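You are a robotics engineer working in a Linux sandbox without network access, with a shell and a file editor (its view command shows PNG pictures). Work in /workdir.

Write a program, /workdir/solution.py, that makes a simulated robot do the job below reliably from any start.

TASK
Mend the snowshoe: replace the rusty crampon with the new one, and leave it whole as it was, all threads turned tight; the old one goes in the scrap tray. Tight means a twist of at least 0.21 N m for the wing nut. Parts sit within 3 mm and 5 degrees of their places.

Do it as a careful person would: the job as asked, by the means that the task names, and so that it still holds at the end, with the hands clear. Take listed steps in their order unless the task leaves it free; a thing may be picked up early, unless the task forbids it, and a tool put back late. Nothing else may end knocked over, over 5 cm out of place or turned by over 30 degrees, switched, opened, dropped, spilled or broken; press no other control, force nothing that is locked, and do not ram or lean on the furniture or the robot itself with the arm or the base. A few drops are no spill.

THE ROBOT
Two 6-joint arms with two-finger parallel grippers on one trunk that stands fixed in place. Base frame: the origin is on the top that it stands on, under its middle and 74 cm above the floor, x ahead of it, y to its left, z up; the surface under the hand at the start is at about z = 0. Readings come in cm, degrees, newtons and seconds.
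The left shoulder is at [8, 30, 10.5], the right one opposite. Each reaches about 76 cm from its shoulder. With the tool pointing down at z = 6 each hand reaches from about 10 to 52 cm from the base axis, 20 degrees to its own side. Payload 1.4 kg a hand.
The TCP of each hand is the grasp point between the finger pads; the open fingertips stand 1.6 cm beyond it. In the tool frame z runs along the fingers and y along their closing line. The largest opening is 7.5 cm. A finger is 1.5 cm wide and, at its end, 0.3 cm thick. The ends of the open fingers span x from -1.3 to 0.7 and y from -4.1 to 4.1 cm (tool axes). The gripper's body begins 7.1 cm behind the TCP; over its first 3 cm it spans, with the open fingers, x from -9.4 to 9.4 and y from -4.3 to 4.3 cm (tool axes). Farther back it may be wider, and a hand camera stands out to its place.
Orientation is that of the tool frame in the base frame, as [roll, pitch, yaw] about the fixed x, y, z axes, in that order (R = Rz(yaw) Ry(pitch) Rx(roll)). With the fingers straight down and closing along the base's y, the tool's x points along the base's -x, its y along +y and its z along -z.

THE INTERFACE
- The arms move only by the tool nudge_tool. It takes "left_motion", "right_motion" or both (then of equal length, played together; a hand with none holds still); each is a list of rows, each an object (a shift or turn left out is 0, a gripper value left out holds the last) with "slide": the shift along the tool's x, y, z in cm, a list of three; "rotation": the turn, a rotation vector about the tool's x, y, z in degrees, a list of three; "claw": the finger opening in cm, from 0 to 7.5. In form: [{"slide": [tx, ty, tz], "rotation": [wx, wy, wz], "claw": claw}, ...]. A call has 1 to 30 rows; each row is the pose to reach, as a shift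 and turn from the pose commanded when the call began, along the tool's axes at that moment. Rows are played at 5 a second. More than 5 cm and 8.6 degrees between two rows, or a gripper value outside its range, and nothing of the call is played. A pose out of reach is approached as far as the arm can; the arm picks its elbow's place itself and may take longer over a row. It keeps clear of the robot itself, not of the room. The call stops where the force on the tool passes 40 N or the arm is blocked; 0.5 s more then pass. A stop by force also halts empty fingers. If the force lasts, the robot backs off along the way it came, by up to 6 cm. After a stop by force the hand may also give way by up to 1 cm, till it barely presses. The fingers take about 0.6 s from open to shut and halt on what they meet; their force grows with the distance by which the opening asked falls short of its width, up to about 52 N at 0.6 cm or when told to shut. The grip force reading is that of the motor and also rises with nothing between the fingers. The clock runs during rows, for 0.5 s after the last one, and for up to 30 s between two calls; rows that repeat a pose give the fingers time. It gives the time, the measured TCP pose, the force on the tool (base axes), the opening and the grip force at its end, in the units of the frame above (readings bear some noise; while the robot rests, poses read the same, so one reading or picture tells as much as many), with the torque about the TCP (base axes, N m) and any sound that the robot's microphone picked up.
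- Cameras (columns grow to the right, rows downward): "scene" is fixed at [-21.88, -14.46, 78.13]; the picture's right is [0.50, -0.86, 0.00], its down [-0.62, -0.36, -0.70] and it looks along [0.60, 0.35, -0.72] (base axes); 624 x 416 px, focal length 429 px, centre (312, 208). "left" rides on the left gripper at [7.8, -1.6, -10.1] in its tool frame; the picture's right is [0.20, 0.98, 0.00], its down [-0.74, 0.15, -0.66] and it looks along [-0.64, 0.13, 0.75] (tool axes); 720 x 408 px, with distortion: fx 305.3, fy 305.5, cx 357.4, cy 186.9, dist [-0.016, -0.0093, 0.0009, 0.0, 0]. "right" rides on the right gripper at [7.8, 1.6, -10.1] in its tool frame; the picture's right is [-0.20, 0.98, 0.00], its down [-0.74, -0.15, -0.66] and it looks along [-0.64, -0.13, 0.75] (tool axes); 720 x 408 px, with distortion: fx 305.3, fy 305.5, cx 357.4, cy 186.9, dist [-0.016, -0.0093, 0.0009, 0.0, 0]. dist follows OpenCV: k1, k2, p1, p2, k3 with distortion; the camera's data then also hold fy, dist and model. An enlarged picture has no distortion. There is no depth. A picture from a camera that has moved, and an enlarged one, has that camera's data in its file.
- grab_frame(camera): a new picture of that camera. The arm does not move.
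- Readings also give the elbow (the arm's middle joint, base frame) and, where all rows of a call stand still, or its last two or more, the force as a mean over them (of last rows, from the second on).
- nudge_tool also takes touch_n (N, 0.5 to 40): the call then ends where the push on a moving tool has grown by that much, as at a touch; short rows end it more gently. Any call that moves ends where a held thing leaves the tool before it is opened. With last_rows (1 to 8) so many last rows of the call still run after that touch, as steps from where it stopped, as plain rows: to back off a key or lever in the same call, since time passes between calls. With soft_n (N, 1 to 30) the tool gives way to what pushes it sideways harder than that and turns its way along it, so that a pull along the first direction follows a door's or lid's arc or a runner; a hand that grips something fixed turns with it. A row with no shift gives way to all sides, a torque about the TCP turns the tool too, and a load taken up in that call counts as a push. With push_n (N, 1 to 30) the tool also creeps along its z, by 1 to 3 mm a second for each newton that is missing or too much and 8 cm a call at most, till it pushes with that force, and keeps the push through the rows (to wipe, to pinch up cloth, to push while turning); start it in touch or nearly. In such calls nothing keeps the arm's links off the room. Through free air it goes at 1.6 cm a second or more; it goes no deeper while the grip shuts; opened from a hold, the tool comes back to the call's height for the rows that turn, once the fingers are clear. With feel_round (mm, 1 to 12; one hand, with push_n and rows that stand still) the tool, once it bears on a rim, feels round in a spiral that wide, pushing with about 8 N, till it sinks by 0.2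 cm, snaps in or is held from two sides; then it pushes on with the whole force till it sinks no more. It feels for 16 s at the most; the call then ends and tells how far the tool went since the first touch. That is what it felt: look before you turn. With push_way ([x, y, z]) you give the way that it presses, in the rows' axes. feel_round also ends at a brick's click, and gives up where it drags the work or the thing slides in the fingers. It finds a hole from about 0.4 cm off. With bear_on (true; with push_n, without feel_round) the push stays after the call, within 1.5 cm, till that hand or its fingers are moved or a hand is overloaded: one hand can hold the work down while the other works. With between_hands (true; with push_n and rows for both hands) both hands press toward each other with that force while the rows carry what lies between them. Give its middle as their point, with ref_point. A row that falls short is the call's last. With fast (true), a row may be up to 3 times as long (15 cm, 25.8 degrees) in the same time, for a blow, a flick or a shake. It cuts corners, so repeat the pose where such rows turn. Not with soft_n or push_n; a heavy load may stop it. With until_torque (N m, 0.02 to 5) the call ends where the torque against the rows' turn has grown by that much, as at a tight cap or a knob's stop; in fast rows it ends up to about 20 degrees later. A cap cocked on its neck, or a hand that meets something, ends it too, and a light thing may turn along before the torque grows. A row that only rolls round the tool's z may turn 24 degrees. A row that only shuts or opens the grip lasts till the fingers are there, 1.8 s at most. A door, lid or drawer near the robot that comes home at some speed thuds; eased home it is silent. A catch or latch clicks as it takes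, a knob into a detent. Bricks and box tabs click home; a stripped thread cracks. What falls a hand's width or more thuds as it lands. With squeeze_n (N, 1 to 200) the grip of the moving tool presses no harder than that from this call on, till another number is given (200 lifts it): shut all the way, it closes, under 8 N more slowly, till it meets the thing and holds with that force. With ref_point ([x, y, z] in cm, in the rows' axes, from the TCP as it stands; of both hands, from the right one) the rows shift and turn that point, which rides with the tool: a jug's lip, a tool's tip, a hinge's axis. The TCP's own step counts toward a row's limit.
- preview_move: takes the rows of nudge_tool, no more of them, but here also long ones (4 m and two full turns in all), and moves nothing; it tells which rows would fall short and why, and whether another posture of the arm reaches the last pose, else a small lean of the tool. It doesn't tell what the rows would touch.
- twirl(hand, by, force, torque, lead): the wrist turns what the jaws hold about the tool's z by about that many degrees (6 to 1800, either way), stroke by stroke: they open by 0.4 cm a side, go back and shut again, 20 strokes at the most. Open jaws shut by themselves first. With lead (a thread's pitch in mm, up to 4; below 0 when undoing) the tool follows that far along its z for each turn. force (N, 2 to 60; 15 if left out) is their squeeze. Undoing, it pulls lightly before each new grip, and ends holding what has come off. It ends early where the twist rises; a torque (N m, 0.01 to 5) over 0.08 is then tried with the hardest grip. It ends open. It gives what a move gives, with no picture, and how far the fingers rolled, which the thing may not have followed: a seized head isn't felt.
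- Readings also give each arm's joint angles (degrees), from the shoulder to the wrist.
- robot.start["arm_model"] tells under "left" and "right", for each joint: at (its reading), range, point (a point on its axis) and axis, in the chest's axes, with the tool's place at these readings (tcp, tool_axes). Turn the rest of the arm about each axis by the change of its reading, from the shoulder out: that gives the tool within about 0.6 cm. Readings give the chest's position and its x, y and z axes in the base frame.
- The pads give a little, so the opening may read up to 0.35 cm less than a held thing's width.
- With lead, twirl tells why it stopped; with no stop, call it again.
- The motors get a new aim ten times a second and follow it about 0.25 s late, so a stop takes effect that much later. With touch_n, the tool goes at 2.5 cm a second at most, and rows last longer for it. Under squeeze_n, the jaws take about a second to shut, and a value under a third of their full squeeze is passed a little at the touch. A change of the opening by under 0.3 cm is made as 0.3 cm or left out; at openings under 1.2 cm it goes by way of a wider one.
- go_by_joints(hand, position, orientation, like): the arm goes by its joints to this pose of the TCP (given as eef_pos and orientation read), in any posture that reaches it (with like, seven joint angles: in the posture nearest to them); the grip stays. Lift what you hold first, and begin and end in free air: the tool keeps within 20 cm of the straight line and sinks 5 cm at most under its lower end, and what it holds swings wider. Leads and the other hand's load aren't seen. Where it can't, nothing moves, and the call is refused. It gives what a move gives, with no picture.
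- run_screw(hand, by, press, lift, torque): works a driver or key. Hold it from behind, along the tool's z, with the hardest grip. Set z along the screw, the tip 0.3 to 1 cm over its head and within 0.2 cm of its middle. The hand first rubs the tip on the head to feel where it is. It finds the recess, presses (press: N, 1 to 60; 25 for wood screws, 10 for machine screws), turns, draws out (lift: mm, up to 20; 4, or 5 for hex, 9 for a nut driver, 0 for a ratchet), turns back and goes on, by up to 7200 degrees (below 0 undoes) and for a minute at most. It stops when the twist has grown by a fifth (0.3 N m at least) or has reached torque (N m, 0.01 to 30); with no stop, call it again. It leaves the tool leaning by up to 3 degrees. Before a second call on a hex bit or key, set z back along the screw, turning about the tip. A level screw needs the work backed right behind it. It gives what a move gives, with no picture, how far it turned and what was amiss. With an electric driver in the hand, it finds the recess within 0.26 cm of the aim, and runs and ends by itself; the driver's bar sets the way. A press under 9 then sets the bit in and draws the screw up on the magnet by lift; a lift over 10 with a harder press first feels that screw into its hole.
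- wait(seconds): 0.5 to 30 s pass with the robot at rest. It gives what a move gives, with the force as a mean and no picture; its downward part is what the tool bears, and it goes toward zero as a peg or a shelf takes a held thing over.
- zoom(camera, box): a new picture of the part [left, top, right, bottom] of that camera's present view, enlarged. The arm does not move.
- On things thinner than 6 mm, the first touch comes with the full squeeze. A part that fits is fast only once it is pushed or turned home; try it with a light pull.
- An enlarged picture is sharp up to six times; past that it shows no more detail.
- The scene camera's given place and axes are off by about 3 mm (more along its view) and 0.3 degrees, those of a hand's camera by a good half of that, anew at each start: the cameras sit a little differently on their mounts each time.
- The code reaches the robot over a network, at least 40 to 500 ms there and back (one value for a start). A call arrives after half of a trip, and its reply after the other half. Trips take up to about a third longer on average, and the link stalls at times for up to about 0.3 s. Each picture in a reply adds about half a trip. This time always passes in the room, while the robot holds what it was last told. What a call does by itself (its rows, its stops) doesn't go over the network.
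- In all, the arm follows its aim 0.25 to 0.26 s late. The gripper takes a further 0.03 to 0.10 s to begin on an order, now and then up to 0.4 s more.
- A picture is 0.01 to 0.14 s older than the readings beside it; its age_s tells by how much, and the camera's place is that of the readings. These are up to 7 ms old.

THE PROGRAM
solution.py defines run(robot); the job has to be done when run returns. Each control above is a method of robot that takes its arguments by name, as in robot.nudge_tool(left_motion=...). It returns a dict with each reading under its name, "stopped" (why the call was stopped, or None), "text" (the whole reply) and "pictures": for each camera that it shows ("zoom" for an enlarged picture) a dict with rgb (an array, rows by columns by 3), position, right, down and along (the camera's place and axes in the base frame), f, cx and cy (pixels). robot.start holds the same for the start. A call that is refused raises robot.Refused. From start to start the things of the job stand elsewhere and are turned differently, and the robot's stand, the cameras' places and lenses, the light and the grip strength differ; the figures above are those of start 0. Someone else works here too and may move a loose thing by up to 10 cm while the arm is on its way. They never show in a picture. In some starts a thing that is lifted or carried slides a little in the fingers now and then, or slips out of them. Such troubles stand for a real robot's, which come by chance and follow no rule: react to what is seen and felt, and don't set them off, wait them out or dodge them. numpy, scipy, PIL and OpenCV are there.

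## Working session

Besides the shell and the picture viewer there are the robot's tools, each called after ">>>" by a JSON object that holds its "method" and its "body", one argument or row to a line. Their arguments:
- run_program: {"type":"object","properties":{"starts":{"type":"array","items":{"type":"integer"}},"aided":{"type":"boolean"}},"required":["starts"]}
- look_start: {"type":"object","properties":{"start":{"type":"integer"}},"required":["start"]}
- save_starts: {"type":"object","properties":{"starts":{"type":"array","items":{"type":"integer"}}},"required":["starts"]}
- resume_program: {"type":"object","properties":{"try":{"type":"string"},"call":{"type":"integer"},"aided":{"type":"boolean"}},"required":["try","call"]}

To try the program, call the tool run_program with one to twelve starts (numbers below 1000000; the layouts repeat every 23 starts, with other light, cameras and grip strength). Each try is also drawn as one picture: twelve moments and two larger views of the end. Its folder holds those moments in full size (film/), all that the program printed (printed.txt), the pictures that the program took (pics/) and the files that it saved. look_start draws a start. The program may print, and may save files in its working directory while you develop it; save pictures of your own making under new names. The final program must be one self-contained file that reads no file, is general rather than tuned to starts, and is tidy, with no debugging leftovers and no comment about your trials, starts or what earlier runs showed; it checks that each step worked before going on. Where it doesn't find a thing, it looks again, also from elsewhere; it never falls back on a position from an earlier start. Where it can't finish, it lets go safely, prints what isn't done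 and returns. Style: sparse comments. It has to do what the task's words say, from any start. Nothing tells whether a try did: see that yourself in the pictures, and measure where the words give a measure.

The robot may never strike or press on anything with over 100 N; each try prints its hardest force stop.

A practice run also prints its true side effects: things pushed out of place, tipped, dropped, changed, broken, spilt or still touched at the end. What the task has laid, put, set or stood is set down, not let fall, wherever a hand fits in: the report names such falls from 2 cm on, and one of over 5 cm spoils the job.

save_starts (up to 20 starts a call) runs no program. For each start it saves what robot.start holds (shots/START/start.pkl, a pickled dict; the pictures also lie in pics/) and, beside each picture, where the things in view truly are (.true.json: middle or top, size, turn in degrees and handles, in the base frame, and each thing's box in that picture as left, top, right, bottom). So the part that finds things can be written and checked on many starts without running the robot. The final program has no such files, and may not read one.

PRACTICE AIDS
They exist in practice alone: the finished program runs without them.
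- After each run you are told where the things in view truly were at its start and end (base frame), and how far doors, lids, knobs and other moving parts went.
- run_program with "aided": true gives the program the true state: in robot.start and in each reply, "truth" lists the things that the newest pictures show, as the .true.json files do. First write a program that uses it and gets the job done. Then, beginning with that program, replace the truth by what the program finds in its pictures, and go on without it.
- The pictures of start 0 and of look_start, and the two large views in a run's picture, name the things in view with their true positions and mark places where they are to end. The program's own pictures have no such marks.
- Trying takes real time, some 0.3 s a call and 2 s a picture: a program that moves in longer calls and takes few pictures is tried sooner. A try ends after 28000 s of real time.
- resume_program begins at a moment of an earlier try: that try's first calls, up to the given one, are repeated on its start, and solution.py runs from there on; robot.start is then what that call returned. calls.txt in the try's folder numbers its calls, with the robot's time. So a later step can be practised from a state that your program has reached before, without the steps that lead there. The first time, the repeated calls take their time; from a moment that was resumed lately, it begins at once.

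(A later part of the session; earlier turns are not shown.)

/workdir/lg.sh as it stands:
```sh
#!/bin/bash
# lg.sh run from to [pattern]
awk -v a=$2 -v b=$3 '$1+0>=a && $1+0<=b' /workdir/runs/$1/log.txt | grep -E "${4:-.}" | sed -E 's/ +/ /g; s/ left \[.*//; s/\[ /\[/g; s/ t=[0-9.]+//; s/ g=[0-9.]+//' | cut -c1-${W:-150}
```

>>> {"method": "run_program", "body": {
  "starts": [311,312,313,314,315,316,317,318,319,320,321,306]
}}

```text
start 311: the program ran to its end; ended at 1226 s after 579 calls; force stops 0; side effects: none; picture: runs/034_start311/film.png
truly, at the start (base frame, cm): crampon middle [9.0, -14.5, 1.1], turned 84.0 degrees; clamp bar middle [27.2, 8.1, 9.3], turned -135.0 degrees; wing nut middle [29.6, 10.5, 9.9], turned -135.0 degrees; wing nut middle [24.8, 5.7, 9.9], turned -135.0 degrees; rusty crampon middle [27.2, 8.1, 8.9], turned -135.0 degrees; scrap top [60.4, 35.0, 0.4], turned -140.0 degrees; snowshoe middle [31.1, 11.9, 6.0], turned -135.0 degrees; scrap tray middle [60.4, 35.0, 1.6], turned -140.0 degrees; leaflet middle [69.7, -27.3, 13.3], turned 45.0 degrees; leaflet middle [58.0, 0.9, 13.3], turned -130.0 degrees; long tube middle [67.6, -57.0, 8.3], turned 45.0 degrees
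truly, at the end (base frame, cm): crampon middle [26.6, 7.6, 8.9], turned -134.0 degrees; clamp bar middle [26.6, 7.6, 9.3], turned -134.0 degrees; wing nut middle [29.1, 10.0, 9.9], turned 140.0 degrees; wing nut middle [24.3, 5.1, 9.9], turned 130.0 degrees; rusty crampon middle [60.0, 33.7, 1.5], turned 65.0 degrees; scrap top [59.7, 34.5, 0.4], turned -141.0 degrees; snowshoe middle [30.5, 11.4, 6.0], turned -134.0 degrees; scrap tray middle [59.7, 34.5, 1.6], turned -141.0 degrees
The snowshoe is mended.

start 312: the program ran to its end; ended at 1187 s after 570 calls; force stops 0; side effects: none; picture: runs/034_start312/film.png
truly, at the start (base frame, cm): crampon middle [14.9, -0.4, 1.1], turned 72.0 degrees; clamp bar middle [30.7, 18.7, 9.3], turned -135.0 degrees; wing nut middle [33.2, 21.2, 9.9], turned -135.0 degrees; wing nut middle [28.3, 16.3, 9.9], turned -135.0 degrees; rusty crampon middle [30.8, 18.7, 8.9], turned -135.0 degrees; snowshoe middle [34.6, 22.5, 6.0], turned -135.0 degrees; scrap tray middle [59.0, 46.0, 1.6], turned -123.0 degrees; leaflet middle [46.6, -3.2, 13.3], turned -121.0 degrees; long tube middle [71.1, -46.4, 8.3], turned 45.0 degrees; leaflet middle [73.3, -16.7, 13.3], turned 45.0 degrees
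truly, at the end (base frame, cm): crampon middle [30.7, 18.6, 8.9], turned -134.0 degrees; clamp bar middle [30.6, 18.6, 9.3], turned -134.0 degrees; wing nut middle [33.0, 21.0, 9.9], turned 162.0 degrees; wing nut middle [28.3, 16.1, 9.9], turned 150.0 degrees; rusty crampon middle [59.9, 46.9, 1.5], turned 83.0 degrees; scrap top [59.0, 46.0, 0.4], turned -123.0 degrees; snowshoe middle [34.4, 22.4, 6.0], turned -134.0 degrees; scrap tray middle [59.0, 46.0, 1.6], turned -123.0 degrees
The snowshoe is mended.

start 313: the program ran to its end; ended at 1253 s after 550 calls; force stops 0; side effects: none; picture: runs/034_start313/film.png
truly, at the start (base frame, cm): crampon middle [39.3, -18.3, 1.1], turned 106.0 degrees; clamp bar middle [33.5, 10.0, 9.3], turned -90.0 degrees; wing nut middle [33.5, 13.4, 9.9], turned -90.0 degrees; wing nut middle [33.5, 6.6, 9.9], turned -90.0 degrees; rusty crampon middle [33.5, 10.0, 8.9], turned -90.0 degrees; scrap top [26.8, 50.0, 0.4], turned -97.0 degrees; snowshoe middle [33.5, 15.4, 6.0], turned -90.0 degrees; scrap tray middle [26.8, 50.0, 1.6], turned -97.0 degrees; leaflet middle [58.9, 7.0, 13.3], turned -103.0 degrees
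truly, at the end (base frame, cm): crampon middle [33.5, 9.4, 8.9], turned -89.0 degrees; clamp bar middle [33.5, 9.4, 9.3], turned -89.0 degrees; wing nut middle [33.5, 12.9, 9.9], turned 145.0 degrees; wing nut middle [33.6, 6.1, 9.9], turned 140.0 degrees; rusty crampon middle [27.2, 50.5, 1.5], turned 83.0 degrees; scrap tray middle [26.8, 50.0, 1.6], turned -97.0 degrees; snowshoe middle [33.5, 14.8, 6.0], turned -89.0 degrees
The snowshoe is mended.

start 314: the program ran to its end; ended at 1242 s after 580 calls; force stops 0; side effects: none; picture: runs/034_start314/film.png
truly, at the start (base frame, cm): crampon middle [8.9, -4.8, 1.1], turned -127.0 degrees; clamp bar middle [30.7, 11.7, 9.3], turned -135.0 degrees; wing nut middle [33.2, 14.1, 9.9], turned -135.0 degrees; wing nut middle [28.3, 9.3, 9.9], turned -135.0 degrees; rusty crampon middle [30.8, 11.7, 8.9], turned -135.0 degrees; scrap top [62.5, 40.3, 0.4], turned -125.0 degrees; snowshoe middle [34.6, 15.4, 6.0], turned -135.0 degrees; scrap tray middle [62.5, 40.3, 1.6], turned -125.0 degrees; leaflet middle [56.3, -1.1, 13.3], turned -149.0 degrees; leaflet middle [73.3, -23.8, 13.3], turned 45.0 degrees; long tube middle [71.1, -53.5, 8.3], turned 45.0 degrees
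truly, at the end (base frame, cm): crampon middle [30.7, 11.6, 8.9], turned -134.0 degrees; clamp bar middle [30.6, 11.5, 9.3], turned -134.0 degrees; wing nut middle [33.0, 14.0, 9.9], turned 149.0 degrees; wing nut middle [28.3, 9.1, 9.9], turned 141.0 degrees; rusty crampon middle [63.0, 40.8, 1.5], turned -101.0 degrees; scrap top [62.5, 40.3, 0.4], turned -125.0 degrees; snowshoe middle [34.5, 15.3, 6.0], turned -134.0 degrees; scrap tray middle [62.5, 40.3, 1.6], turned -125.0 degrees
Trying again: the new crampon is not where it was.
The snowshoe is mended.

start 315: the program ran to its end; ended at 1245 s after 567 calls; force stops 0; side effects: none; picture: runs/034_start315/film.png
truly, at the start (base frame, cm): crampon middle [33.3, -7.7, 1.1], turned 141.0 degrees; clamp bar middle [33.5, 20.0, 9.3], turned -90.0 degrees; wing nut middle [33.5, 23.4, 9.9], turned -90.0 degrees; wing nut middle [33.5, 16.6, 9.9], turned -90.0 degrees; rusty crampon middle [33.5, 20.0, 8.9], turned -90.0 degrees; scrap top [36.5, 63.3, 0.4], turned -119.0 degrees; snowshoe middle [33.5, 25.4, 6.0], turned -90.0 degrees; leaflet middle [61.8, 25.2, 13.3], turned -91.0 degrees; scrap tray middle [36.5, 63.3, 1.6], turned -119.0 degrees
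truly, at the end (base frame, cm): crampon middle [33.5, 19.6, 8.9], turned -89.0 degrees; clamp bar middle [33.5, 19.6, 9.3], turned -89.0 degrees; wing nut middle [33.5, 22.9, 9.9], turned 163.0 degrees; wing nut middle [33.6, 16.1, 9.9], turned 153.0 degrees; rusty crampon middle [36.7, 63.2, 1.5], turned 62.0 degrees; scrap top [36.5, 63.3, 0.4], turned -119.0 degrees; scrap tray middle [36.5, 63.3, 1.6], turned -119.0 degrees; snowshoe middle [33.5, 24.9, 6.0], turned -89.0 degrees; leaflet middle [61.8, 25.2, 13.3], turned -91.0 degrees
The snowshoe is mended.

start 316: the program ran to its end; ended at 1112 s after 544 calls; force stops 0; side effects: none; picture: runs/034_start316/film.png
truly, at the start (base frame, cm): crampon middle [11.6, -8.7, 1.1], turned -112.0 degrees; clamp bar middle [30.7, 11.7, 9.3], turned -135.0 degrees; wing nut middle [33.2, 14.1, 9.9], turned -135.0 degrees; wing nut middle [28.3, 9.3, 9.9], turned -135.0 degrees; rusty crampon middle [30.8, 11.7, 8.9], turned -135.0 degrees; snowshoe middle [34.6, 15.4, 6.0], turned -135.0 degrees; scrap tray middle [55.5, 44.7, 1.6], turned -109.0 degrees; leaflet middle [53.8, -6.4, 13.3], turned -139.0 degrees; leaflet middle [73.3, -23.8, 13.3], turned 45.0 degrees; long tube middle [71.1, -53.5, 8.3], turned 45.0 degrees
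truly, at the end (base frame, cm): crampon middle [30.7, 11.5, 8.9], turned -134.0 degrees; clamp bar middle [30.6, 11.6, 9.3], turned -134.0 degrees; wing nut middle [33.0, 13.9, 9.9], turned 150.0 degrees; wing nut middle [28.3, 9.1, 9.9], turned 139.0 degrees; rusty crampon middle [56.0, 44.9, 1.5], turned -86.0 degrees; scrap top [55.4, 44.7, 0.4], turned -109.0 degrees; snowshoe middle [34.4, 15.3, 6.0], turned -134.0 degrees; scrap tray middle [55.4, 44.7, 1.6], turned -109.0 degrees
The snowshoe is mended.

start 317: the program ran to its end; ended at 1345 s after 598 calls; force stops 0; side effects: none; picture: runs/034_start317/film.png
truly, at the start (base frame, cm): crampon middle [38.2, -17.9, 1.1], turned 39.0 degrees; clamp bar middle [33.5, 10.0, 9.3], turned -90.0 degrees; wing nut middle [33.5, 13.4, 9.9], turned -90.0 degrees; wing nut middle [33.5, 6.6, 9.9], turned -90.0 degrees; rusty crampon middle [33.5, 10.0, 8.9], turned -90.0 degrees; scrap top [32.0, 48.8, 0.4], turned -84.0 degrees; snowshoe middle [33.5, 15.4, 6.0], turned -90.0 degrees; scrap tray middle [32.0, 48.8, 1.6], turned -84.0 degrees; leaflet middle [57.2, 12.1, 13.3], turned -83.0 degrees
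truly, at the end (base frame, cm): crampon middle [33.6, 10.1, 8.9], turned -88.0 degrees; clamp bar middle [33.5, 10.1, 9.3], turned -88.0 degrees; wing nut middle [33.5, 13.5, 9.9], turned 151.0 degrees; wing nut middle [33.6, 6.7, 9.9], turned 144.0 degrees; rusty crampon middle [32.1, 49.0, 1.5], turned 96.0 degrees; scrap top [32.0, 48.8, 0.4], turned -84.0 degrees; scrap tray middle [32.0, 48.8, 1.6], turned -84.0 degrees; snowshoe middle [33.5, 15.5, 6.0], turned -89.0 degrees
Trying again: the rusty crampon left the fingers.
The snowshoe is mended.

start 318: the program ran to its end; ended at 864 s after 377 calls; force stops 0; side effects: sn shoe was pushed out of place; picture: runs/034_start318/film.png
truly, at the start (base frame, cm): crampon middle [14.9, 4.5, 1.1], turned -167.0 degrees; clamp bar middle [30.7, 18.7, 9.3], turned -135.0 degrees; wing nut middle [33.2, 21.2, 9.9], turned -135.0 degrees; wing nut middle [28.3, 16.3, 9.9], turned -135.0 degrees; rusty crampon middle [30.8, 18.7, 8.9], turned -135.0 degrees; snowshoe middle [34.6, 22.5, 6.0], turned -135.0 degrees; leaflet middle [44.3, -3.6, 13.3], turned -125.0 degrees; scrap tray middle [62.0, 44.3, 1.6], turned -165.0 degrees; leaflet middle [73.3, -16.7, 13.3], turned 45.0 degrees
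truly, at the end (base frame, cm): crampon middle [38.8, 26.5, 9.7], turned -132.0 degrees; clamp bar middle [54.4, 43.3, 6.5], turned -135.0 degrees; wing nut middle [44.5, 36.1, 7.9], turned -166.0 degrees; wing nut middle [50.5, 34.5, 7.5], turned -161.0 degrees; rusty crampon middle [61.4, 44.6, 1.5], turned -9.0 degrees; snowshoe middle [42.2, 30.1, 6.2], turned -132.0 degrees; scrap tray middle [62.0, 44.3, 1.6], turned -165.0 degrees
Trying again: the new crampon left the fingers.
Trying again: the snowshoe is not where it was.
Trying again: the new crampon left the fingers.
Trying again: a place on the snowshoe is out of reach.
Trying again: a place on the snowshoe is out of reach.
Trying again: a place on the snowshoe is out of reach.
Trying again: a place on the snowshoe is out of reach.
Trying again: a place on the snowshoe is out of reach.
Trying again: a place on the snowshoe is out of reach.
Stopped: a place on the snowshoe is out of reach. Not done: fit the clamp bar, tighten the front wing nut, tighten the rear wing nut.

start 319: the program ran to its end; ended at 1234 s after 540 calls; force stops 0; side effects: none; picture: runs/034_start319/film.png
truly, at the start (base frame, cm): crampon middle [22.6, -21.5, 1.1], turned 127.0 degrees; clamp bar middle [23.7, 4.6, 9.3], turned -135.0 degrees; wing nut middle [26.1, 7.0, 9.9], turned -135.0 degrees; wing nut middle [21.3, 2.2, 9.9], turned -135.0 degrees; rusty crampon middle [23.7, 4.6, 8.9], turned -135.0 degrees; scrap top [44.2, 37.9, 0.4], turned -141.0 degrees; scrap tray middle [44.2, 37.9, 1.6], turned -141.0 degrees; snowshoe middle [27.5, 8.4, 6.0], turned -135.0 degrees; leaflet middle [66.2, -30.9, 13.3], turned 45.0 degrees; leaflet middle [51.1, -5.0, 13.3], turned -146.0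 degrees; long tube middle [64.1, -60.5, 8.3], turned 45.0 degrees
truly, at the end (base frame, cm): crampon middle [23.4, 4.4, 8.9], turned -134.0 degrees; clamp bar middle [23.4, 4.3, 9.3], turned -134.0 degrees; wing nut middle [25.8, 6.7, 9.9], turned 130.0 degrees; wing nut middle [21.0, 1.8, 9.9], turned 124.0 degrees; rusty crampon middle [43.1, 37.1, 1.5], turned 39.0 degrees; scrap top [44.2, 37.9, 0.4], turned -141.0 degrees; scrap tray middle [44.2, 37.9, 1.6], turned -141.0 degrees; snowshoe middle [27.2, 8.1, 6.0], turned -134.0 degrees; long tube middle [64.1, -60.5, 8.3], turned 45.0 degrees
The snowshoe is mended.

start 320: the program ran to its end; ended at 1807 s after 885 calls; force stops 0; side effects: none; picture: runs/034_start320/film.png
truly, at the start (base frame, cm): crampon middle [22.4, -12.2, 1.1], turned 31.0 degrees; clamp bar middle [33.5, 20.0, 9.3], turned -90.0 degrees; wing nut middle [33.5, 23.4, 9.9], turned -90.0 degrees; wing nut middle [33.5, 16.6, 9.9], turned -90.0 degrees; rusty crampon middle [33.5, 20.0, 8.9], turned -90.0 degrees; snowshoe middle [33.5, 25.4, 6.0], turned -90.0 degrees; leaflet middle [56.2, 19.8, 13.3], turned -100.0 degrees; scrap tray middle [29.9, 63.2, 1.6], turned -113.0 degrees
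truly, at the end (base frame, cm): crampon middle [33.3, 19.6, 8.9], turned -90.0 degrees; clamp bar middle [33.3, 19.7, 9.3], turned -90.0 degrees; wing nut middle [30.1, 29.0, 8.5], turned -164.0 degrees; wing nut middle [33.4, 16.2, 9.9], turned 142.0 degrees; rusty crampon middle [30.0, 63.2, 1.5], turned 67.0 degrees; scrap tray middle [29.9, 63.2, 1.6], turned -113.0 degrees; snowshoe middle [33.4, 25.0, 6.0], turned -90.0 degrees; leaflet middle [56.2, 19.8, 13.3], turned -100.0 degrees
Trying again: the new crampon is not where it was.
Trying again: the wing nut left the fingers.
Trying again: the wing nut is not found.
Trying again: the wing nut had to be drawn into the open.
Trying again: the wing nut is out of reach.
Trying again: the wing nut had to be drawn into the open.
Trying again: the wing nut is not where it was.
Stopped: the wing nut is not found. Not done: tighten the rear wing nut.

start 321: the program ran to its end; ended at 1271 s after 517 calls; force stops 0; side effects: none; picture: runs/034_start321/film.png
truly, at the start (base frame, cm): crampon middle [31.2, -13.9, 1.1], turned -19.0 degrees; clamp bar middle [33.5, 10.0, 9.3], turned -90.0 degrees; wing nut middle [33.5, 13.4, 9.9], turned -90.0 degrees; wing nut middle [33.5, 6.6, 9.9], turned -90.0 degrees; rusty crampon middle [33.5, 10.0, 8.9], turned -90.0 degrees; scrap top [30.2, 51.9, 0.4], turned -108.0 degrees; snowshoe middle [33.5, 15.4, 6.0], turned -90.0 degrees; leaflet middle [59.1, 27.2, 13.3], turned -88.0 degrees; scrap tray middle [30.2, 51.9, 1.6], turned -108.0 degrees
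truly, at the end (base frame, cm): crampon middle [33.5, 10.4, 8.9], turned -89.0 degrees; clamp bar middle [33.5, 10.5, 9.3], turned -89.0 degrees; wing nut middle [33.5, 13.8, 9.9], turned 147.0 degrees; wing nut middle [33.6, 7.0, 9.9], turned 144.0 degrees; rusty crampon middle [30.4, 52.1, 1.5], turned 73.0 degrees; scrap tray middle [30.2, 51.9, 1.6], turned -108.0 degrees; snowshoe middle [33.5, 15.8, 6.0], turned -89.0 degrees; leaflet middle [59.1, 27.2, 13.3], turned -88.0 degrees
The snowshoe is mended.

start 306: the program ran to its end; ended at 1513 s after 660 calls; force stops 0; side effects: none; picture: runs/034_start306/film.png
truly, at the start (base frame, cm): crampon middle [21.0, -13.9, 1.1], turned 168.0 degrees; clamp bar middle [30.7, 11.7, 9.3], turned -135.0 degrees; wing nut middle [33.2, 14.1, 9.9], turned -135.0 degrees; wing nut middle [28.3, 9.3, 9.9], turned -135.0 degrees; rusty crampon middle [30.8, 11.7, 8.9], turned -135.0 degrees; snowshoe middle [34.6, 15.4, 6.0], turned -135.0 degrees; scrap tray middle [60.7, 43.4, 1.6], turned -169.0 degrees; leaflet middle [55.4, 0.9, 13.3], turned -147.0 degrees; leaflet middle [73.3, -23.8, 13.3], turned 45.0 degrees; long tube middle [71.1, -53.5, 8.3], turned 45.0 degrees
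truly, at the end (base frame, cm): crampon middle [30.5, 11.4, 8.9], turned -135.0 degrees; clamp bar middle [30.5, 11.4, 9.3], turned -134.0 degrees; wing nut middle [32.9, 13.8, 9.9], turned 149.0 degrees; wing nut middle [28.2, 9.0, 9.9], turned 140.0 degrees; rusty crampon middle [62.3, 43.9, 1.5], turned 12.0 degrees; scrap top [60.7, 43.4, 0.4], turned -169.0 degrees; snowshoe middle [34.4, 15.2, 6.0], turned -134.0 degrees; scrap tray middle [60.7, 43.4, 1.6], turned -169.0 degrees
Trying again: the new crampon left the fingers.
Trying again: the new crampon left the fingers.
The snowshoe is mended.
```

```bash
cd /workdir; grep -n "mount new" runs/034_start318/log.txt | head; W=200 ./lg.sh 034_start318 255 330 | grep -vE "spots|hypoth|route" | head -120
```

```text
486: 266 mount new crampon 0
574: 299 mount new crampon 0
678: 339 mount new crampon 0
 255 lying 0.94 [62.73 43.76 -0.46 -0.2 0.29 14.84]
 255 learn 0.94 [-0.07 -0.06 0.34 0.24 -0.26 -0. ]
 255 on table scrap tray [62.73 43.81 0. 0. 0. 14.85]
 256 in hand 0.89 [-0.09 0. 0.62 0.28 -0.5 0.09] -> [-20.43 5.68 5.08 16.19 -6.4 123.05]
 256 travel
 257 . l 5 at [-38.5 3.17 0.01] 124 lag [-0.6 -0.2 -0.75 -1.09 1.44 0.35] F=[-4.2, -1.5, -2.5] T=[-0.05, 0.07, 0.01] gap=5.34 roll=-20.3 
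 257 set_down rusty crampon 0.4
 258 . l 20 at [-38.83 3.24 0.1 ] 123 lag [-0.34 -0.03 -0.58 -0.63 1.14 0.11] F=[2.9, 1.5, 0.2] T=[-0.01, 0.03, 0.01] gap=5.34 roll=-20.7 
 259 . l 20 at [-38.92 3.38 -0.01] 123 lag [-0.17 -0.07 -0.68 -0.37 0.67 0. ] F=[7.5, 0.8, 0.2] T=[-0.04, 0.06, -0.01] gap=5.34 roll=-20.8 
 260 . l 20 at [-39.14 3.49 1. ] 123 lag [0.04 0.01 0.35 0.38 -0.32 0.14] F=[3.8, 0.1, 0.0] T=[-0.01, 0.03, -0.03] gap=5.34 roll=-20.8 
 261 . l 22 at [-39.27 3.61 -3.44] 124 lag [0.21 0.01 0.91 0.18 -0.92 -0.13] F=[-6.2, -1.6, -1.3] T=[-0.03, 0.01, -0.02] gap=5.34 roll=-21.0 
 261 release rusty crampon
 262 . l 1 at [-39.55 3.79 -3.03] 123 lag [0.32 0.07 0.42 0.2 -0.76 -0.01] F=[-4.6, -0.8, -0.6] T=[-0.04, 0.0, -0.05] gap=6.34 roll=-21.0 
 262 lift 5
 263 . l 5 at [-39.43 3.69 0.76] 123 lag [0.17 0.07 -0.79 -0.11 0.14 -0.01] F=[-1.5, -0.4, -2.1] T=[0.0, -0.03, -0.03] gap=6.34 roll=-21.0 
 263 see_tray -11.22
 263 travel
 264 . l 4 at [-35.34 -3.7 6.78] 121 lag [0.54 0.1 -0.36 0.22 -0.62 0.14] F=[6.2, 1.6, 0.9] T=[-0.03, -0.08, 0.04] gap=6.34 roll=-27.2 
 265 lying 0.94 [62.88 43.66 0.29 -0.13 1.24 14.72]
 265 learn 0.94 [-0.3 -0.07 -0.48 0.29 -1.21 0. ]
 265 on table scrap tray [63.02 43.79 0. 0. 0. 14.73]
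 265 rest
 265 travel
 266 . l 10 at [-14.87 -25.94 6.72] 120 lag [0.29 0.18 -0.43 0.53 -0.75 0.43] F=[3.7, 1.2, 2.1] T=[0.02, 0.01, 0.06] gap=6.34 roll=-52.7 
 266 mount new crampon 0
 266 fetch new crampon
 266 pick_up new crampon
 266 rest right
 266 travel 6.5
 268 . l 31 at [20.68 -0.91 0.31] -32 lag [0.55 0.32 -0.41 -0.21 -0.82 0.45] F=[-0.3, 1.6, -0.1] T=[0.01, 0.0, 0.06] gap=6.34 roll=-84.6 
 269 lying 0.93 [15.26 4.17 0.16 -0.11 -0.11 -167.2 ]
 269 learn 0.93 [-0.01 -0.01 -0.16 0.08 -0.06 -0. ]
 269 on table new crampon [15.26 4.18 0. -0. -0. -167.2 ]
 270 . l 21 at [20.76 -1.01 -3.56] -32 lag [0.39 0.15 -0.8 0.46 -0.86 -0.1 ] F=[-0.7, -1.1, 0.3] T=[-0.02, 0.0, -0.01] gap=6.34 roll=-84.8 
 271 . l 20 at [21.18 -1.19 -2.67] -32 lag [-0.04 -0.01 0.09 -0.08 0.15 -0.16] F=[0.6, -1.4, 0.0] T=[0.04, 0.01, 0.0] gap=6.34 roll=-84.6 
 272 lying 0.95 [15.27 4.22 0.03 -0.18 -0.29 -166.96]
 272 learn 0.95 [-0.01 -0.02 -0.03 0.21 -0.1 0. ]
 272 on table new crampon [15.27 4.23 0. -0. -0. -166.96]
 273 . l 20 at [21.03 -1.19 -4.15] -32 lag [0.05 0.05 -0.1 0.13 -0.14 -0.01] F=[-0.7, 1.1, -0.3] T=[-0.02, 0.01, -0.05] gap=6.34 roll=-84.2 
 274 lying 0.9 [15.2 4.23 -0.01 -0.2 -0.4 -167.07]
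 274 learn 0.9 [-0.01 -0.02 0.01 0.29 -0.11 -0. ]
 274 on table new crampon [15.2 4.24 0. -0. -0. -167.07]
 275 . l 16 at [21.13 -1.16 -6.23] -32 lag [0.08 -0.05 0.18 -0.26 0.05 0.11] F=[0.2, -0.3, -0.4] T=[-0.02, 0.02, 0.0] gap=6.34 roll=-84.2 
 276 . l 10 at [21.18 -1.26 -6.26] -31 lag [-0.04 -0.02 0.14 -0.23 -0.06 0.5 ] F=[-0.9, 2.3, 0.5] T=[-0.05, -0.05, 0.01] gap=6.34 roll=-83.6 
 276 shut new crampon
 277 . l 1 at [21.21 -1.23 -6.27] -32 lag [-0.03 -0.06 0.14 -0.23 -0.06 0.3 ] F=[0.1, 1.9, 0.3] T=[-0.1, -0.04, -0.01] gap=5.36 roll=-83.8 
 278 in hand 0.94 [0.05 0.01 0.02 -0.12 -0.44 0.34] -> [21.18 -1.19 -7.84 0.24 -0.52 -32.03]
 278 lift 3
 279 . l 3 at [20.93 -1.66 -4.24] -32 lag [-0.14 0.41 -0.85 1.48 0.36 0.11] F=[0.0, 1.8, -5.0] T=[-0.14, 0.0, 0.0] gap=5.36 roll=-83.9 
 279 thread_on new crampon
 279 travel
 280 . l 13 at [15.34 1.07 6.56] -23 lag [0. 0. 0. 0. 0. 0.] F=[-0.5, -0.8, -0.5] T=[0.01, -0.03, -0.02] gap=0.0 roll=-89.0 stopped in row 5 (left hand): the held thing left the tool; the commanded po
 281 . l 1 at [15.32 1.08 6.56] -23 lag [0.02 0.01 0. 0. -0. 0.1 ] F=[-1.6, -0.3, 0.3] T=[-0.01, 0.04, 0.03] gap=2.0 roll=-89.1 
 281 !! travel Lost('the new crampon left the fingers')
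 281 !! thread_on Lost('the new crampon left the fingers')
 281 !! mount Lost('the new crampon left the fingers')
 281 lift -0.56
 281 lift right -1.39
 281 locate new crampon
 281 rest
 281 travel
 282 . l 27 at [-14.74 -26.11 7.34] 120 lag [0.08 0.2 0.18 0.57 0.3 -0.52] F=[2.3, 1.4, 0.5] T=[0.04, 0.03, -0.03] gap=2.0 roll=-53.4 
 282 rest right
 282 find_fallen new crampon
 284 rest right
 284 travel 7
 285 . l 25 at [14.42 -2.84 10.32] 78 lag [0.02 0.02 0.15 0.05 0.15 -0.22] F=[-1.1, 5.2, -4.0] T=[-0.02, 0.02, -0.06] gap=7.01 roll=2.8 
 286 rest right
 286 travel 7
 287 . l 5 at [18.51 -0.91 10.24] 147 lag [0.22 0.02 0.09 0.28 -0.17 -0.51] F=[0.7, -1.2, 1.4] T=[0.05, 0.01, -0.07] gap=7.01 roll=71.0 
 288 rest right
 288 travel 7
 289 . l 9 at [11.37 0.54 10.16] 8 lag [-0.03 -0.04 -0.02 0.15 0.13 0.58] F=[0.7, -0.2, 0.8] T=[-0.03, 0.05, 0.06] gap=7.01 roll=-65.1 
 290 rest right
 290 travel 7
 291 . l 5 at [22.06 1.83 -0.4 ] -5 lag [0.22 -0.3 0.43 -0.59 -0.48 -0. ] F=[-0.2, 2.5, -0.1] T=[-0.03, -0.07, 0.01] gap=7.01 roll=-59.8 
 293 rest right
 293 travel 7
 294 . l 4 at [21.88 1.42 -0.83] 65 lag [0.07 0.1 0.01 -0.1 -0.31 -0.68] F=[-1.8, 4.6, -1.0] T=[-0.03, -0.01, -0.08] gap=7.01 roll=2.0 
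 296 rest right
 296 travel 7
 297 . l 8 at [22.03 1.57 -0.62] 135 lag [0.07 -0.12 0.24 -0.62 -0.48 -0.45] F=[0.5, -2.2, 1.8] T=[0.0, 0.02, -0.02] gap=7.01 roll=64.8 
 299 close views new crampon [293, 296, 299]
 299 confirmed True [16.48 1.71 0. 45. ] up False [21.54 1.3 -7.8 0. 0. -6.99] world [16.73 2.15 1.05] -142 truly None
 299 mount new crampon 0
 299 fetch new crampon
 299 pick_up new crampon
 299 rest right
 299 travel 6.5
 300 . l 9 at [21.53 1.68 1.16] -6 lag [0.25 -0.26 0.44 -0.65 -0.24 0.66] F=[0.7, -1.8, 2.1] T=[0.02, -0.01, 0.05] gap=6.51 roll=-62.3 
 301 lying 0.99 [16.81 2.16 0.02 -0.03 -0.1 -142.06]
 301 learn 0.99 [0. -0.01 -0.02 0.08 0.01 0. ]
 301 on table new crampon [16.8 2.17 0. -0. -0. -142.06]
 302 . l 21 at [21.39 1.39 -2.79] -7 lag [0.09 0.02 -0.04 0.08 -0.01 -0.09] F=[0.9, -1.2, 0.4] T=[0.01, -0.01, -0.02] gap=6.51 roll=-62.9 
 303 lying 0.91 [16.78 2.23 0.04 -0.04 -0.3 -142.13]
 303 learn 0.91 [0. -0.02 -0.04 0.23 0.05 -0. ]
 303 on table new crampon [16.77 2.24 0. -0. -0. -142.13]
 304 . l 20 at [21.31 1.25 -4.12] -7 lag [0.08 0.11 -0.07 0.27 -0.02 -0.03] F=[-0.4, 1.1, -1.3] T=[-0.04, -0.01, -0.01] gap=6.51 roll=-62.8 
 305 lying 0.87 [16.74 2.24 0.02 -0.03 -0.36 -142.1 ]
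 305 learn 0.87 [0. -0.02 -0.02 0.27 0.07 -0. ]
 305 on table new crampon [16.74 2.26 0. -0. -0. -142.1 ]
 306 . l 16 at [21.56 1.22 -6.25] -7 lag [-0.09 -0.06 0.15 -0.3 -0. 0.05] F=[-0.6, 1.0, -0.3] T=[0.0, 0.05, -0.01] gap=6.51 roll=-62.4 
 307 . l 10 at [21.43 1.24 -6.27] -7 lag [0.02 0.01 0.13 -0.1 -0.1 0.14] F=[-0.6, 1.1, 0.8] T=[-0.02, -0.01, 0.03] gap=6.5 roll=-62.4 
 307 shut new crampon
 308 . l 1 at [21.45 1.26 -6.26] -7 lag [0.02 -0.01 0.14 -0.18 -0.17 0.14] F=[-0.3, -1.1, 1.6] T=[0.11, 0.05, -0.01] gap=5.36 roll=-62.4 
 309 in hand 0.87 [-0.02 0. 0.02 -0.02 -0.33 0.19] -> [21.48 1.26 -7.82 0.25 -0.32 -7.07]
 309 lift 3
 310 . l 3 at [21.32 0.97 -4.02] -7 lag [-0.09 0.27 -0.63 0.98 0.26 0.03] F=[0.1, 3.1, -4.4] T=[-0.06, -0.06, 0.03] gap=5.36 roll=-62.5 
 310 thread_on new crampon
 310 travel
 311 . l 12 at [0.22 0.02 7.05] 0 lag [-0.18 -0.2 0. -0.12 0.8 0.16] F=[1.2, -0.4, 0.2] T=[0.03, -0.01, 0.04] gap=5.36 roll=-98.1 
 312 !! not registered
 312 !! thread_on Lost('the snowshoe is not where it was')
 312 !! mount Lost('the snowshoe is not where it was')
 312 lift -1.05
 312 lift right -1.39
 312 locate snowshoe
 312 rest
 312 travel
 313 . l 20 at [-13.25 -20.39 -1.4 ] 95 lag [0. 0. 0. 0. 0. 0.] F=[0.3, -0.2, 1.3] T=[-0.02, 0.0, 0.0] gap=0.0 roll=-62.1 stopped in row 16 (left hand): the held thing left the tool; the commanded pos
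```

View /workdir/runs/034_start318/film.png

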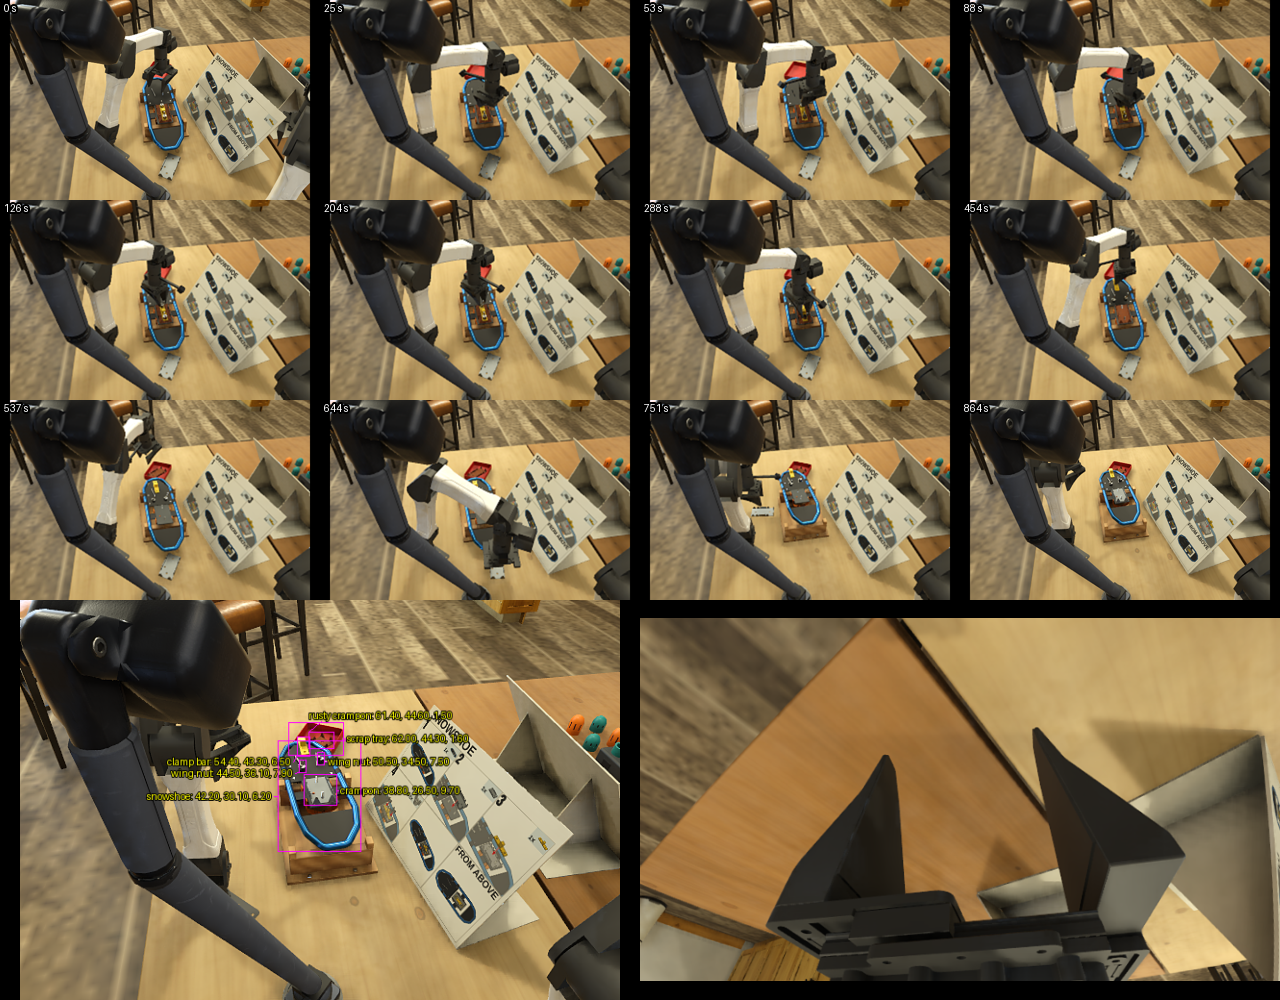

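```bash
cd /workdir && wc -l src/*.py && cat src/e_arm.py
```

```text
   95 src/a_geom.py
   90 src/b_body.py
  154 src/c_parts.py
  188 src/d_view.py
  259 src/e_arm.py
  149 src/f_find.py
  789 src/g_job.py
  175 src/h_steps.py
   17 src/z_run.py
 1916 total


# ---------------------------------------------------------------- arms

JOINTS = [0, 1, 3, 4, 5, 6]
JOINT_MARGINS = np.array([(5, -5), (5, -5), (12, -12), (3.5, -3.5), (5, -5), (6, -6)])
FINGERTIP = 1.43
CLOSE_BOX = [130, 0, 590, 260]
WIDE_BOX = [40, 0, 680, 362]
# Spread of the unseen errors: joint zeros, finger place, base shift and yaw, shoulder and elbow sag.
ERROR_SPREAD = np.array([2.0] * 6 + [0.15] * 3 + [0.7, 0.7, 0.3, 0.7] + [1.0] * 2)
ERROR_DRIFT = np.array([0.04, 0.02, 0.02, 0.04, 0.04, 0.06] + [0.002] * 3 + [0.04, 0.04, 0.03, 0.04] + [0.0] * 2)
FINGER_BALLS = np.vstack([np.linspace(a, b, count) for a, b, count in (
    ((0, 0.1, 1.0, 0.5), (0.2, 0.3, -1.1, 0.45), 3), ((-1.2, 0.2, 0, 0.45), (-6, 0.8, -5.4, 0.5), 6),
    ((0.2, 0.7, -2.2, 0.45), (0.1, 2.1, -5.4, 0.5), 3), ((-1.5, 0.5, -2.2, 0.5), (-3, 1.4, -5.4, 0.6), 3),
    ((-8.6, 0.7, -6.7, 0.9), (0, 1.8, -6.7, 0.9), 5))])
HAND_BALLS = np.array([(x, s * y, z, r) for s in (-1, 1) for x, y, z, r in (
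    (-4, 2, -9.5, 3.0), (-7.5, 2.5, -8.7, 2.0), (-0.5, 2.7, -8.5, 1.6), (3.5, 0.8, -12, 1.8), (8.3, 1.2, -10.8, 2.1))])
Route = namedtuple('Route', 'cost path bends room')


class Unfinished(Exception):
    """A step could not be done."""


def hand_pose(position, heading):
    """Fingers down, the camera looking toward heading."""
    return pose(position, turn((0, 0, heading)) @ np.diag([-1.0, 1, -1]))


def heading_of(tool):
    return np.degrees(np.arctan2(-tool[1, 0], -tool[0, 0]))


def wobbled(poses, angle, fade=True):
    """The poses leaning round in a cone about their origins, which shakes off the joints' friction."""
    sizes = np.linspace(angle, 0 if fade else angle, len(poses))
    phases = np.arange(len(poses)) * np.pi / 3
    return [shifted(frame, size * np.array([0, 0, 0, np.cos(phase), np.sin(phase), np.cos(phase + 0.8)]))
            for frame, size, phase in zip(poses, sizes, phases)]


def finger_balls(gap):
    finger = FINGER_BALLS + (0, gap / 2, 0, 0)
    return np.vstack([finger, finger * (1, -1, 1, 1)])


class Arm:
    """One arm, moved in true coordinates through a running estimate of its motors' errors."""

    def __init__(self, robot, side):
        self.robot, self.side, self.reply, self.camera = robot, side, robot.start, Camera(robot, side)
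        model = robot.start['arm_model'][side]
        chest = np.array(robot.start['chest position'], float)
        self.zero = np.array(model['at'])[JOINTS]
        self.limits = np.array(model['range'])[JOINTS] + JOINT_MARGINS
        self.axes = unit(np.array(model['axis'])[JOINTS])
        self.points = np.array(model['point'])[JOINTS] + chest
        self.rest = pose(model['tcp'] + chest, Rotation.from_matrix(np.transpose(model['tool_axes'])).as_matrix())
        self.error, self.spread = np.zeros(len(ERROR_SPREAD)), np.diag(ERROR_SPREAD ** 2)
        self.command, self.registered = self.read, False
        view = View(robot.start['pictures'][side])
        view.frame = inv(self.read) @ view.frame
        offset = fit(view, fingers(self.gap), pose(), [0.2] * 3 + [0.1] * 3, reaches=(10, 6, 3, 3)).frame
        self.mount = inv(offset) @ view.frame

    @property
    def read(self):
        angles = self.reply[self.side + '_orientation']
        return pose(self.reply[self.side + '_eef_pos'], Rotation.from_euler('xyz', angles, degrees=True).as_matrix())

    @property
    def joints(self):
        return np.array(self.reply[self.side + '_joint angles'])[JOINTS]

    @property
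    def gap(self):
        return self.reply[self.side + '_finger_gap']

    @property
    def tool(self):
        return shifted(self.read, self.offset(self.joints))

    @property
    def goal(self):
        return shifted(self.command, self.offset(self.joints))

    def bearing(self, frame):
        x, y = frame[:2, 3] - self.points[0, :2]
        return np.degrees(np.arctan2(y, x))

    def chain(self, joints):
        """The tool's pose, its slopes by each joint, and a point on each joint's axis."""
        frame, axes, points = np.eye(4), [], []
        for axis, point, axes_turn in zip(self.axes, self.points, turn(self.axes * (joints - self.zero)[:, None])):
            axes.append(frame[:3, :3] @ axis)
            points.append(apply(frame, point))
            frame = frame @ pose(point - axes_turn @ point, axes_turn)
        frame, axes, points = frame @ self.rest, np.array(axes), np.array(points)
        return frame, np.vstack([np.radians(np.cross(axes, frame[:3, 3] - points)).T, axes.T]), points

    def solve(self, target, joints=None):
        """Joint angles that reach the pose, or None."""
        if joints is None:
            swing, roll = self.bearing(target), wrap(heading_of(target) - self.bearing(target))
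            joints = np.array([swing * self.axes[0, 2], 25, 73, 82, 90, roll * self.axes[5, 2]])
        for _ in range(15):
            frame, slopes, _ = self.chain(joints)
            miss = difference(target, frame)
            if np.abs(miss).max() < 0.03:
                return joints
            step = np.linalg.solve(slopes.T @ slopes + 1e-4 * np.eye(6), slopes.T @ miss)
            joints = joints + step * min(1, 30 / np.abs(step).max())
        return None

    def posture(self, target):
        """Joint angles that truly reach the pose, or None. Read and true, they lie well within their ranges."""
        true = self.solve(target) if norm(apply(target, (0, 0, -20)) - self.points[1]) < 60 else None
        read = None if true is None else self.solve(shifted(target, -self.offset(true)), true)
        if read is None:
            return None
        per_cm = np.linalg.norm(np.linalg.pinv(self.chain(read)[1])[:, :3], axis=1)
        spare = np.ptp(self.limits, axis=1) / 2 - np.abs([read, true] - self.limits.mean(1))
        return read if np.all(spare > np.maximum(per_cm - 3, 0) * 1.5) else None

    def leaned(self, target, most=40):
        """The pose with the fingertips leaning outward just enough to be reached."""
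        axis = turn((0, 0, self.bearing(target)))[:, 1]
        for lean in (0, 2, 5, 9, 14, 20, 26, 33, 40):
            trial = shifted(target, (0, 0, 0, *-lean * axis))
            if lean <= most and self.posture(trial) is not None:
                return trial
        return target

    def balls(self, joints, *extra):
        """Balls that cover the arm up to its fingers, and what else is given in the tool's frame."""
        frame, slopes, points = self.chain(joints)
        frame = shifted(frame, self.error_terms(frame, slopes, points) @ self.error)
        links = np.vstack([np.linspace(a, b, 5) for a, b in zip(points[1:4], points[[2, 3, 5]])])[2:]
        hand = np.vstack([HAND_BALLS, *extra])
        return np.vstack([np.c_[links, np.full(len(links), 4.5)], np.c_[apply(frame, hand[:, :3]), hand[:, 3]]])

    def shape(self):
        """Solids that cover the arm as it stands."""
        frame, points = self.tool, self.chain(self.joints)[2]
        links = make_block(points[0, 0] + (-4, 4), points[0, 1] + (-10.5, 10.5), (0, 0.5))
        for a, b in zip([points[0] * (1, 1, 0), *points[1:4]], [points[0] + (0, 0, 7), *points[[2, 3, 5]]]):
            links.rod([(a - 3 * unit(b - a), 4.7), (b + 3 * unit(b - a), 4.7)], ANY, 8, False)
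        return [(links, pose()), (HAND, frame), *fingers(self.gap, frame)]

    @staticmethod
    def error_terms(frame, slopes, points):
        terms = np.zeros((6, len(ERROR_SPREAD)))
        terms[:, :6], terms[:3, 6:9], terms[:3, 9:12] = slopes, frame[:3, :3], np.eye(3)
        terms[:, 12] = *np.radians(np.cross((0, 0, 1), frame[:3, 3] - (30, 12, 0))), 0, 0, 1
        terms[:, 13:] = slopes[:, 1:3] * np.linalg.norm((points[4] - points[1:3])[:, :2], axis=1) / 30
        return terms

    def offset(self, joints):
        """How far the tool truly lies from where the motors read it."""
        return self.error_terms(*self.chain(joints)) @ self.error

    def doubt(self):
        """The spread of the tool's true pose, along and about the base's axes."""
        terms = self.error_terms(*self.chain(self.joints))
        return np.sqrt(np.diag(terms @ self.spread @ terms.T))

    def learn(self, view, known, seen):
        """Takes in that a thing seen at one pose is known to stand at another, and corrects the view."""
        terms = self.error_terms(*self.chain(self.joints))
        tool = known @ inv(seen.frame) @ view.tool
        lever = np.kron(np.eye(2), known[:3, :3])
        lever[:3, 3:] = np.radians(np.cross(known[:3, :3].T, tool[:3, 3] - known[:3, 3])).T
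        noise = lever @ seen.spread @ lever.T + np.diag(np.repeat([0.02, 0.06], 3) ** 2)
        news = difference(tool, self.tool)
        self.spread += np.diag(ERROR_DRIFT ** 2)
        self.spread[9:13, 9:13] += np.diag(np.square([*news[:3], news[5]]))
        gain = self.spread @ terms.T @ np.linalg.inv(terms @ self.spread @ terms.T + noise)
        self.error += gain @ news
        self.spread -= gain @ terms @ self.spread
        view.tool, view.frame = self.tool, self.tool @ self.mount

    def look(self, box):
        view = self.camera.view(box)
        view.tool, view.frame = self.tool, self.tool @ self.mount
        return view

    def send(self, commands, claws=None, **options):
        """Plays poses as the motors read them. Returns why it stopped early."""
        last, steps = self.command, []
        for command, claw in zip(commands, claws if isinstance(claws, list) else [claws] * len(commands)):
            steps += [(part, claw) for part in line(last, command, 4.8, 24 if options.get('fast') else 8.4)]
            last = command
        for first in range(0, len(steps), 30):
            rows = []
            for command, claw in steps[first:first + 30]:
                step = inv(self.command) @ command
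                rows.append({'slide': step[:3, 3].tolist(), 'rotation': turn_vector(step).tolist()})
                if claw is not None:
                    rows[-1]['claw'] = float(claw)
            self.reply = self.robot.nudge_tool(**{self.side + '_motion': rows}, **options)
            lag = difference(self.read, command)
            short = 'out of reach' in self.reply['text'] or norm(lag[:3]) > 2.5 or norm(lag[3:]) > 15
            stopped = self.reply['stopped'] or ('it fell short' if short else None)
            self.command = self.read if stopped else command
            if stopped:
                return stopped
        return None

    def play(self, poses, claws=None, **options):
        """Runs through true poses, with one opening or one for each pose."""
        joints, commands = self.joints, []
        for target in poses:
            solved = self.solve(shifted(target, -self.offset(joints)), joints)
            joints = joints if solved is None else solved
            commands.append(shifted(target, -self.offset(joints)))
        return self.send(commands, claws, **options)

    def go(self, target, claw=None, step=2.0, **options):
        return self.play(line(self.goal, target, step), claw, **options)

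    def settle(self, target, claw=None, within=0.1):
        target = self.leaned(target, 14)
        for _ in range(3):
            stopped = self.play(line(self.goal, target) + wobbled([target] * 19, 2.0), claw)
            self.command = self.read
            if stopped or distance(self.tool, target) < within:
                break
        return stopped

    def grip(self, claw, **options):
        return self.send([self.command], claw, **options)

    def route(self, goal, obstacles, extra, risk):
        """The joint path to a posture that keeps best clear of the obstacles at the least risk."""
        def rate(bends):
            stops = [start, *np.clip(bends, *self.limits.T), goal] if len(bends) else [start, goal]
            legs = [np.linspace(a, b, int(np.ceil(np.abs((b - a) / (4, 4, 5, 6, 6, 16)).max())) + 1)[1:]
                    for a, b in zip(stops, stops[1:])]
            path = np.vstack([start, *legs])
            balls, ramp = np.array([self.balls(joints, *extra) for joints in path]), 0.5 * np.arange(len(path))
            room = obstacles(balls)
            wanted = np.minimum(np.minimum(room[0] + ramp, room[-1] + ramp[::-1]), 3.0)
            cost = np.sum(np.maximum(wanted - room, 0) ** 2) + risk(balls) + 0.02 * len(path)
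            return Route(cost, path, bends, (room - np.minimum(wanted, 0)).min())

        start, draws = self.joints, np.random.default_rng(0)
        found = rate([])
        for attempt in range(200):
            if found.cost < 0.5 + 0.02 * (attempt + len(found.path)):
                break
            if len(found.bends) and attempt > 30 and attempt % 3:
                bends, change = found.bends, draws.normal(0, 1, (2, 6)) * (4, 4, 4, 0, 0, 0)
            else:
                bends = start + np.outer(draws.uniform(0, 0.5, 2) + (0, 0.5), goal - start)
                change = draws.normal(0, 1, (1, 6)) * (8, 12, 10, 0, 0, 0) * (1 + attempt / 80) + (0, -8, -4, 0, 0, 0)
            change[:, 3] = -change[:, 1] - change[:, 2]
            found = min(found, rate(bends + change), key=lambda route: route.cost)
        return found
```

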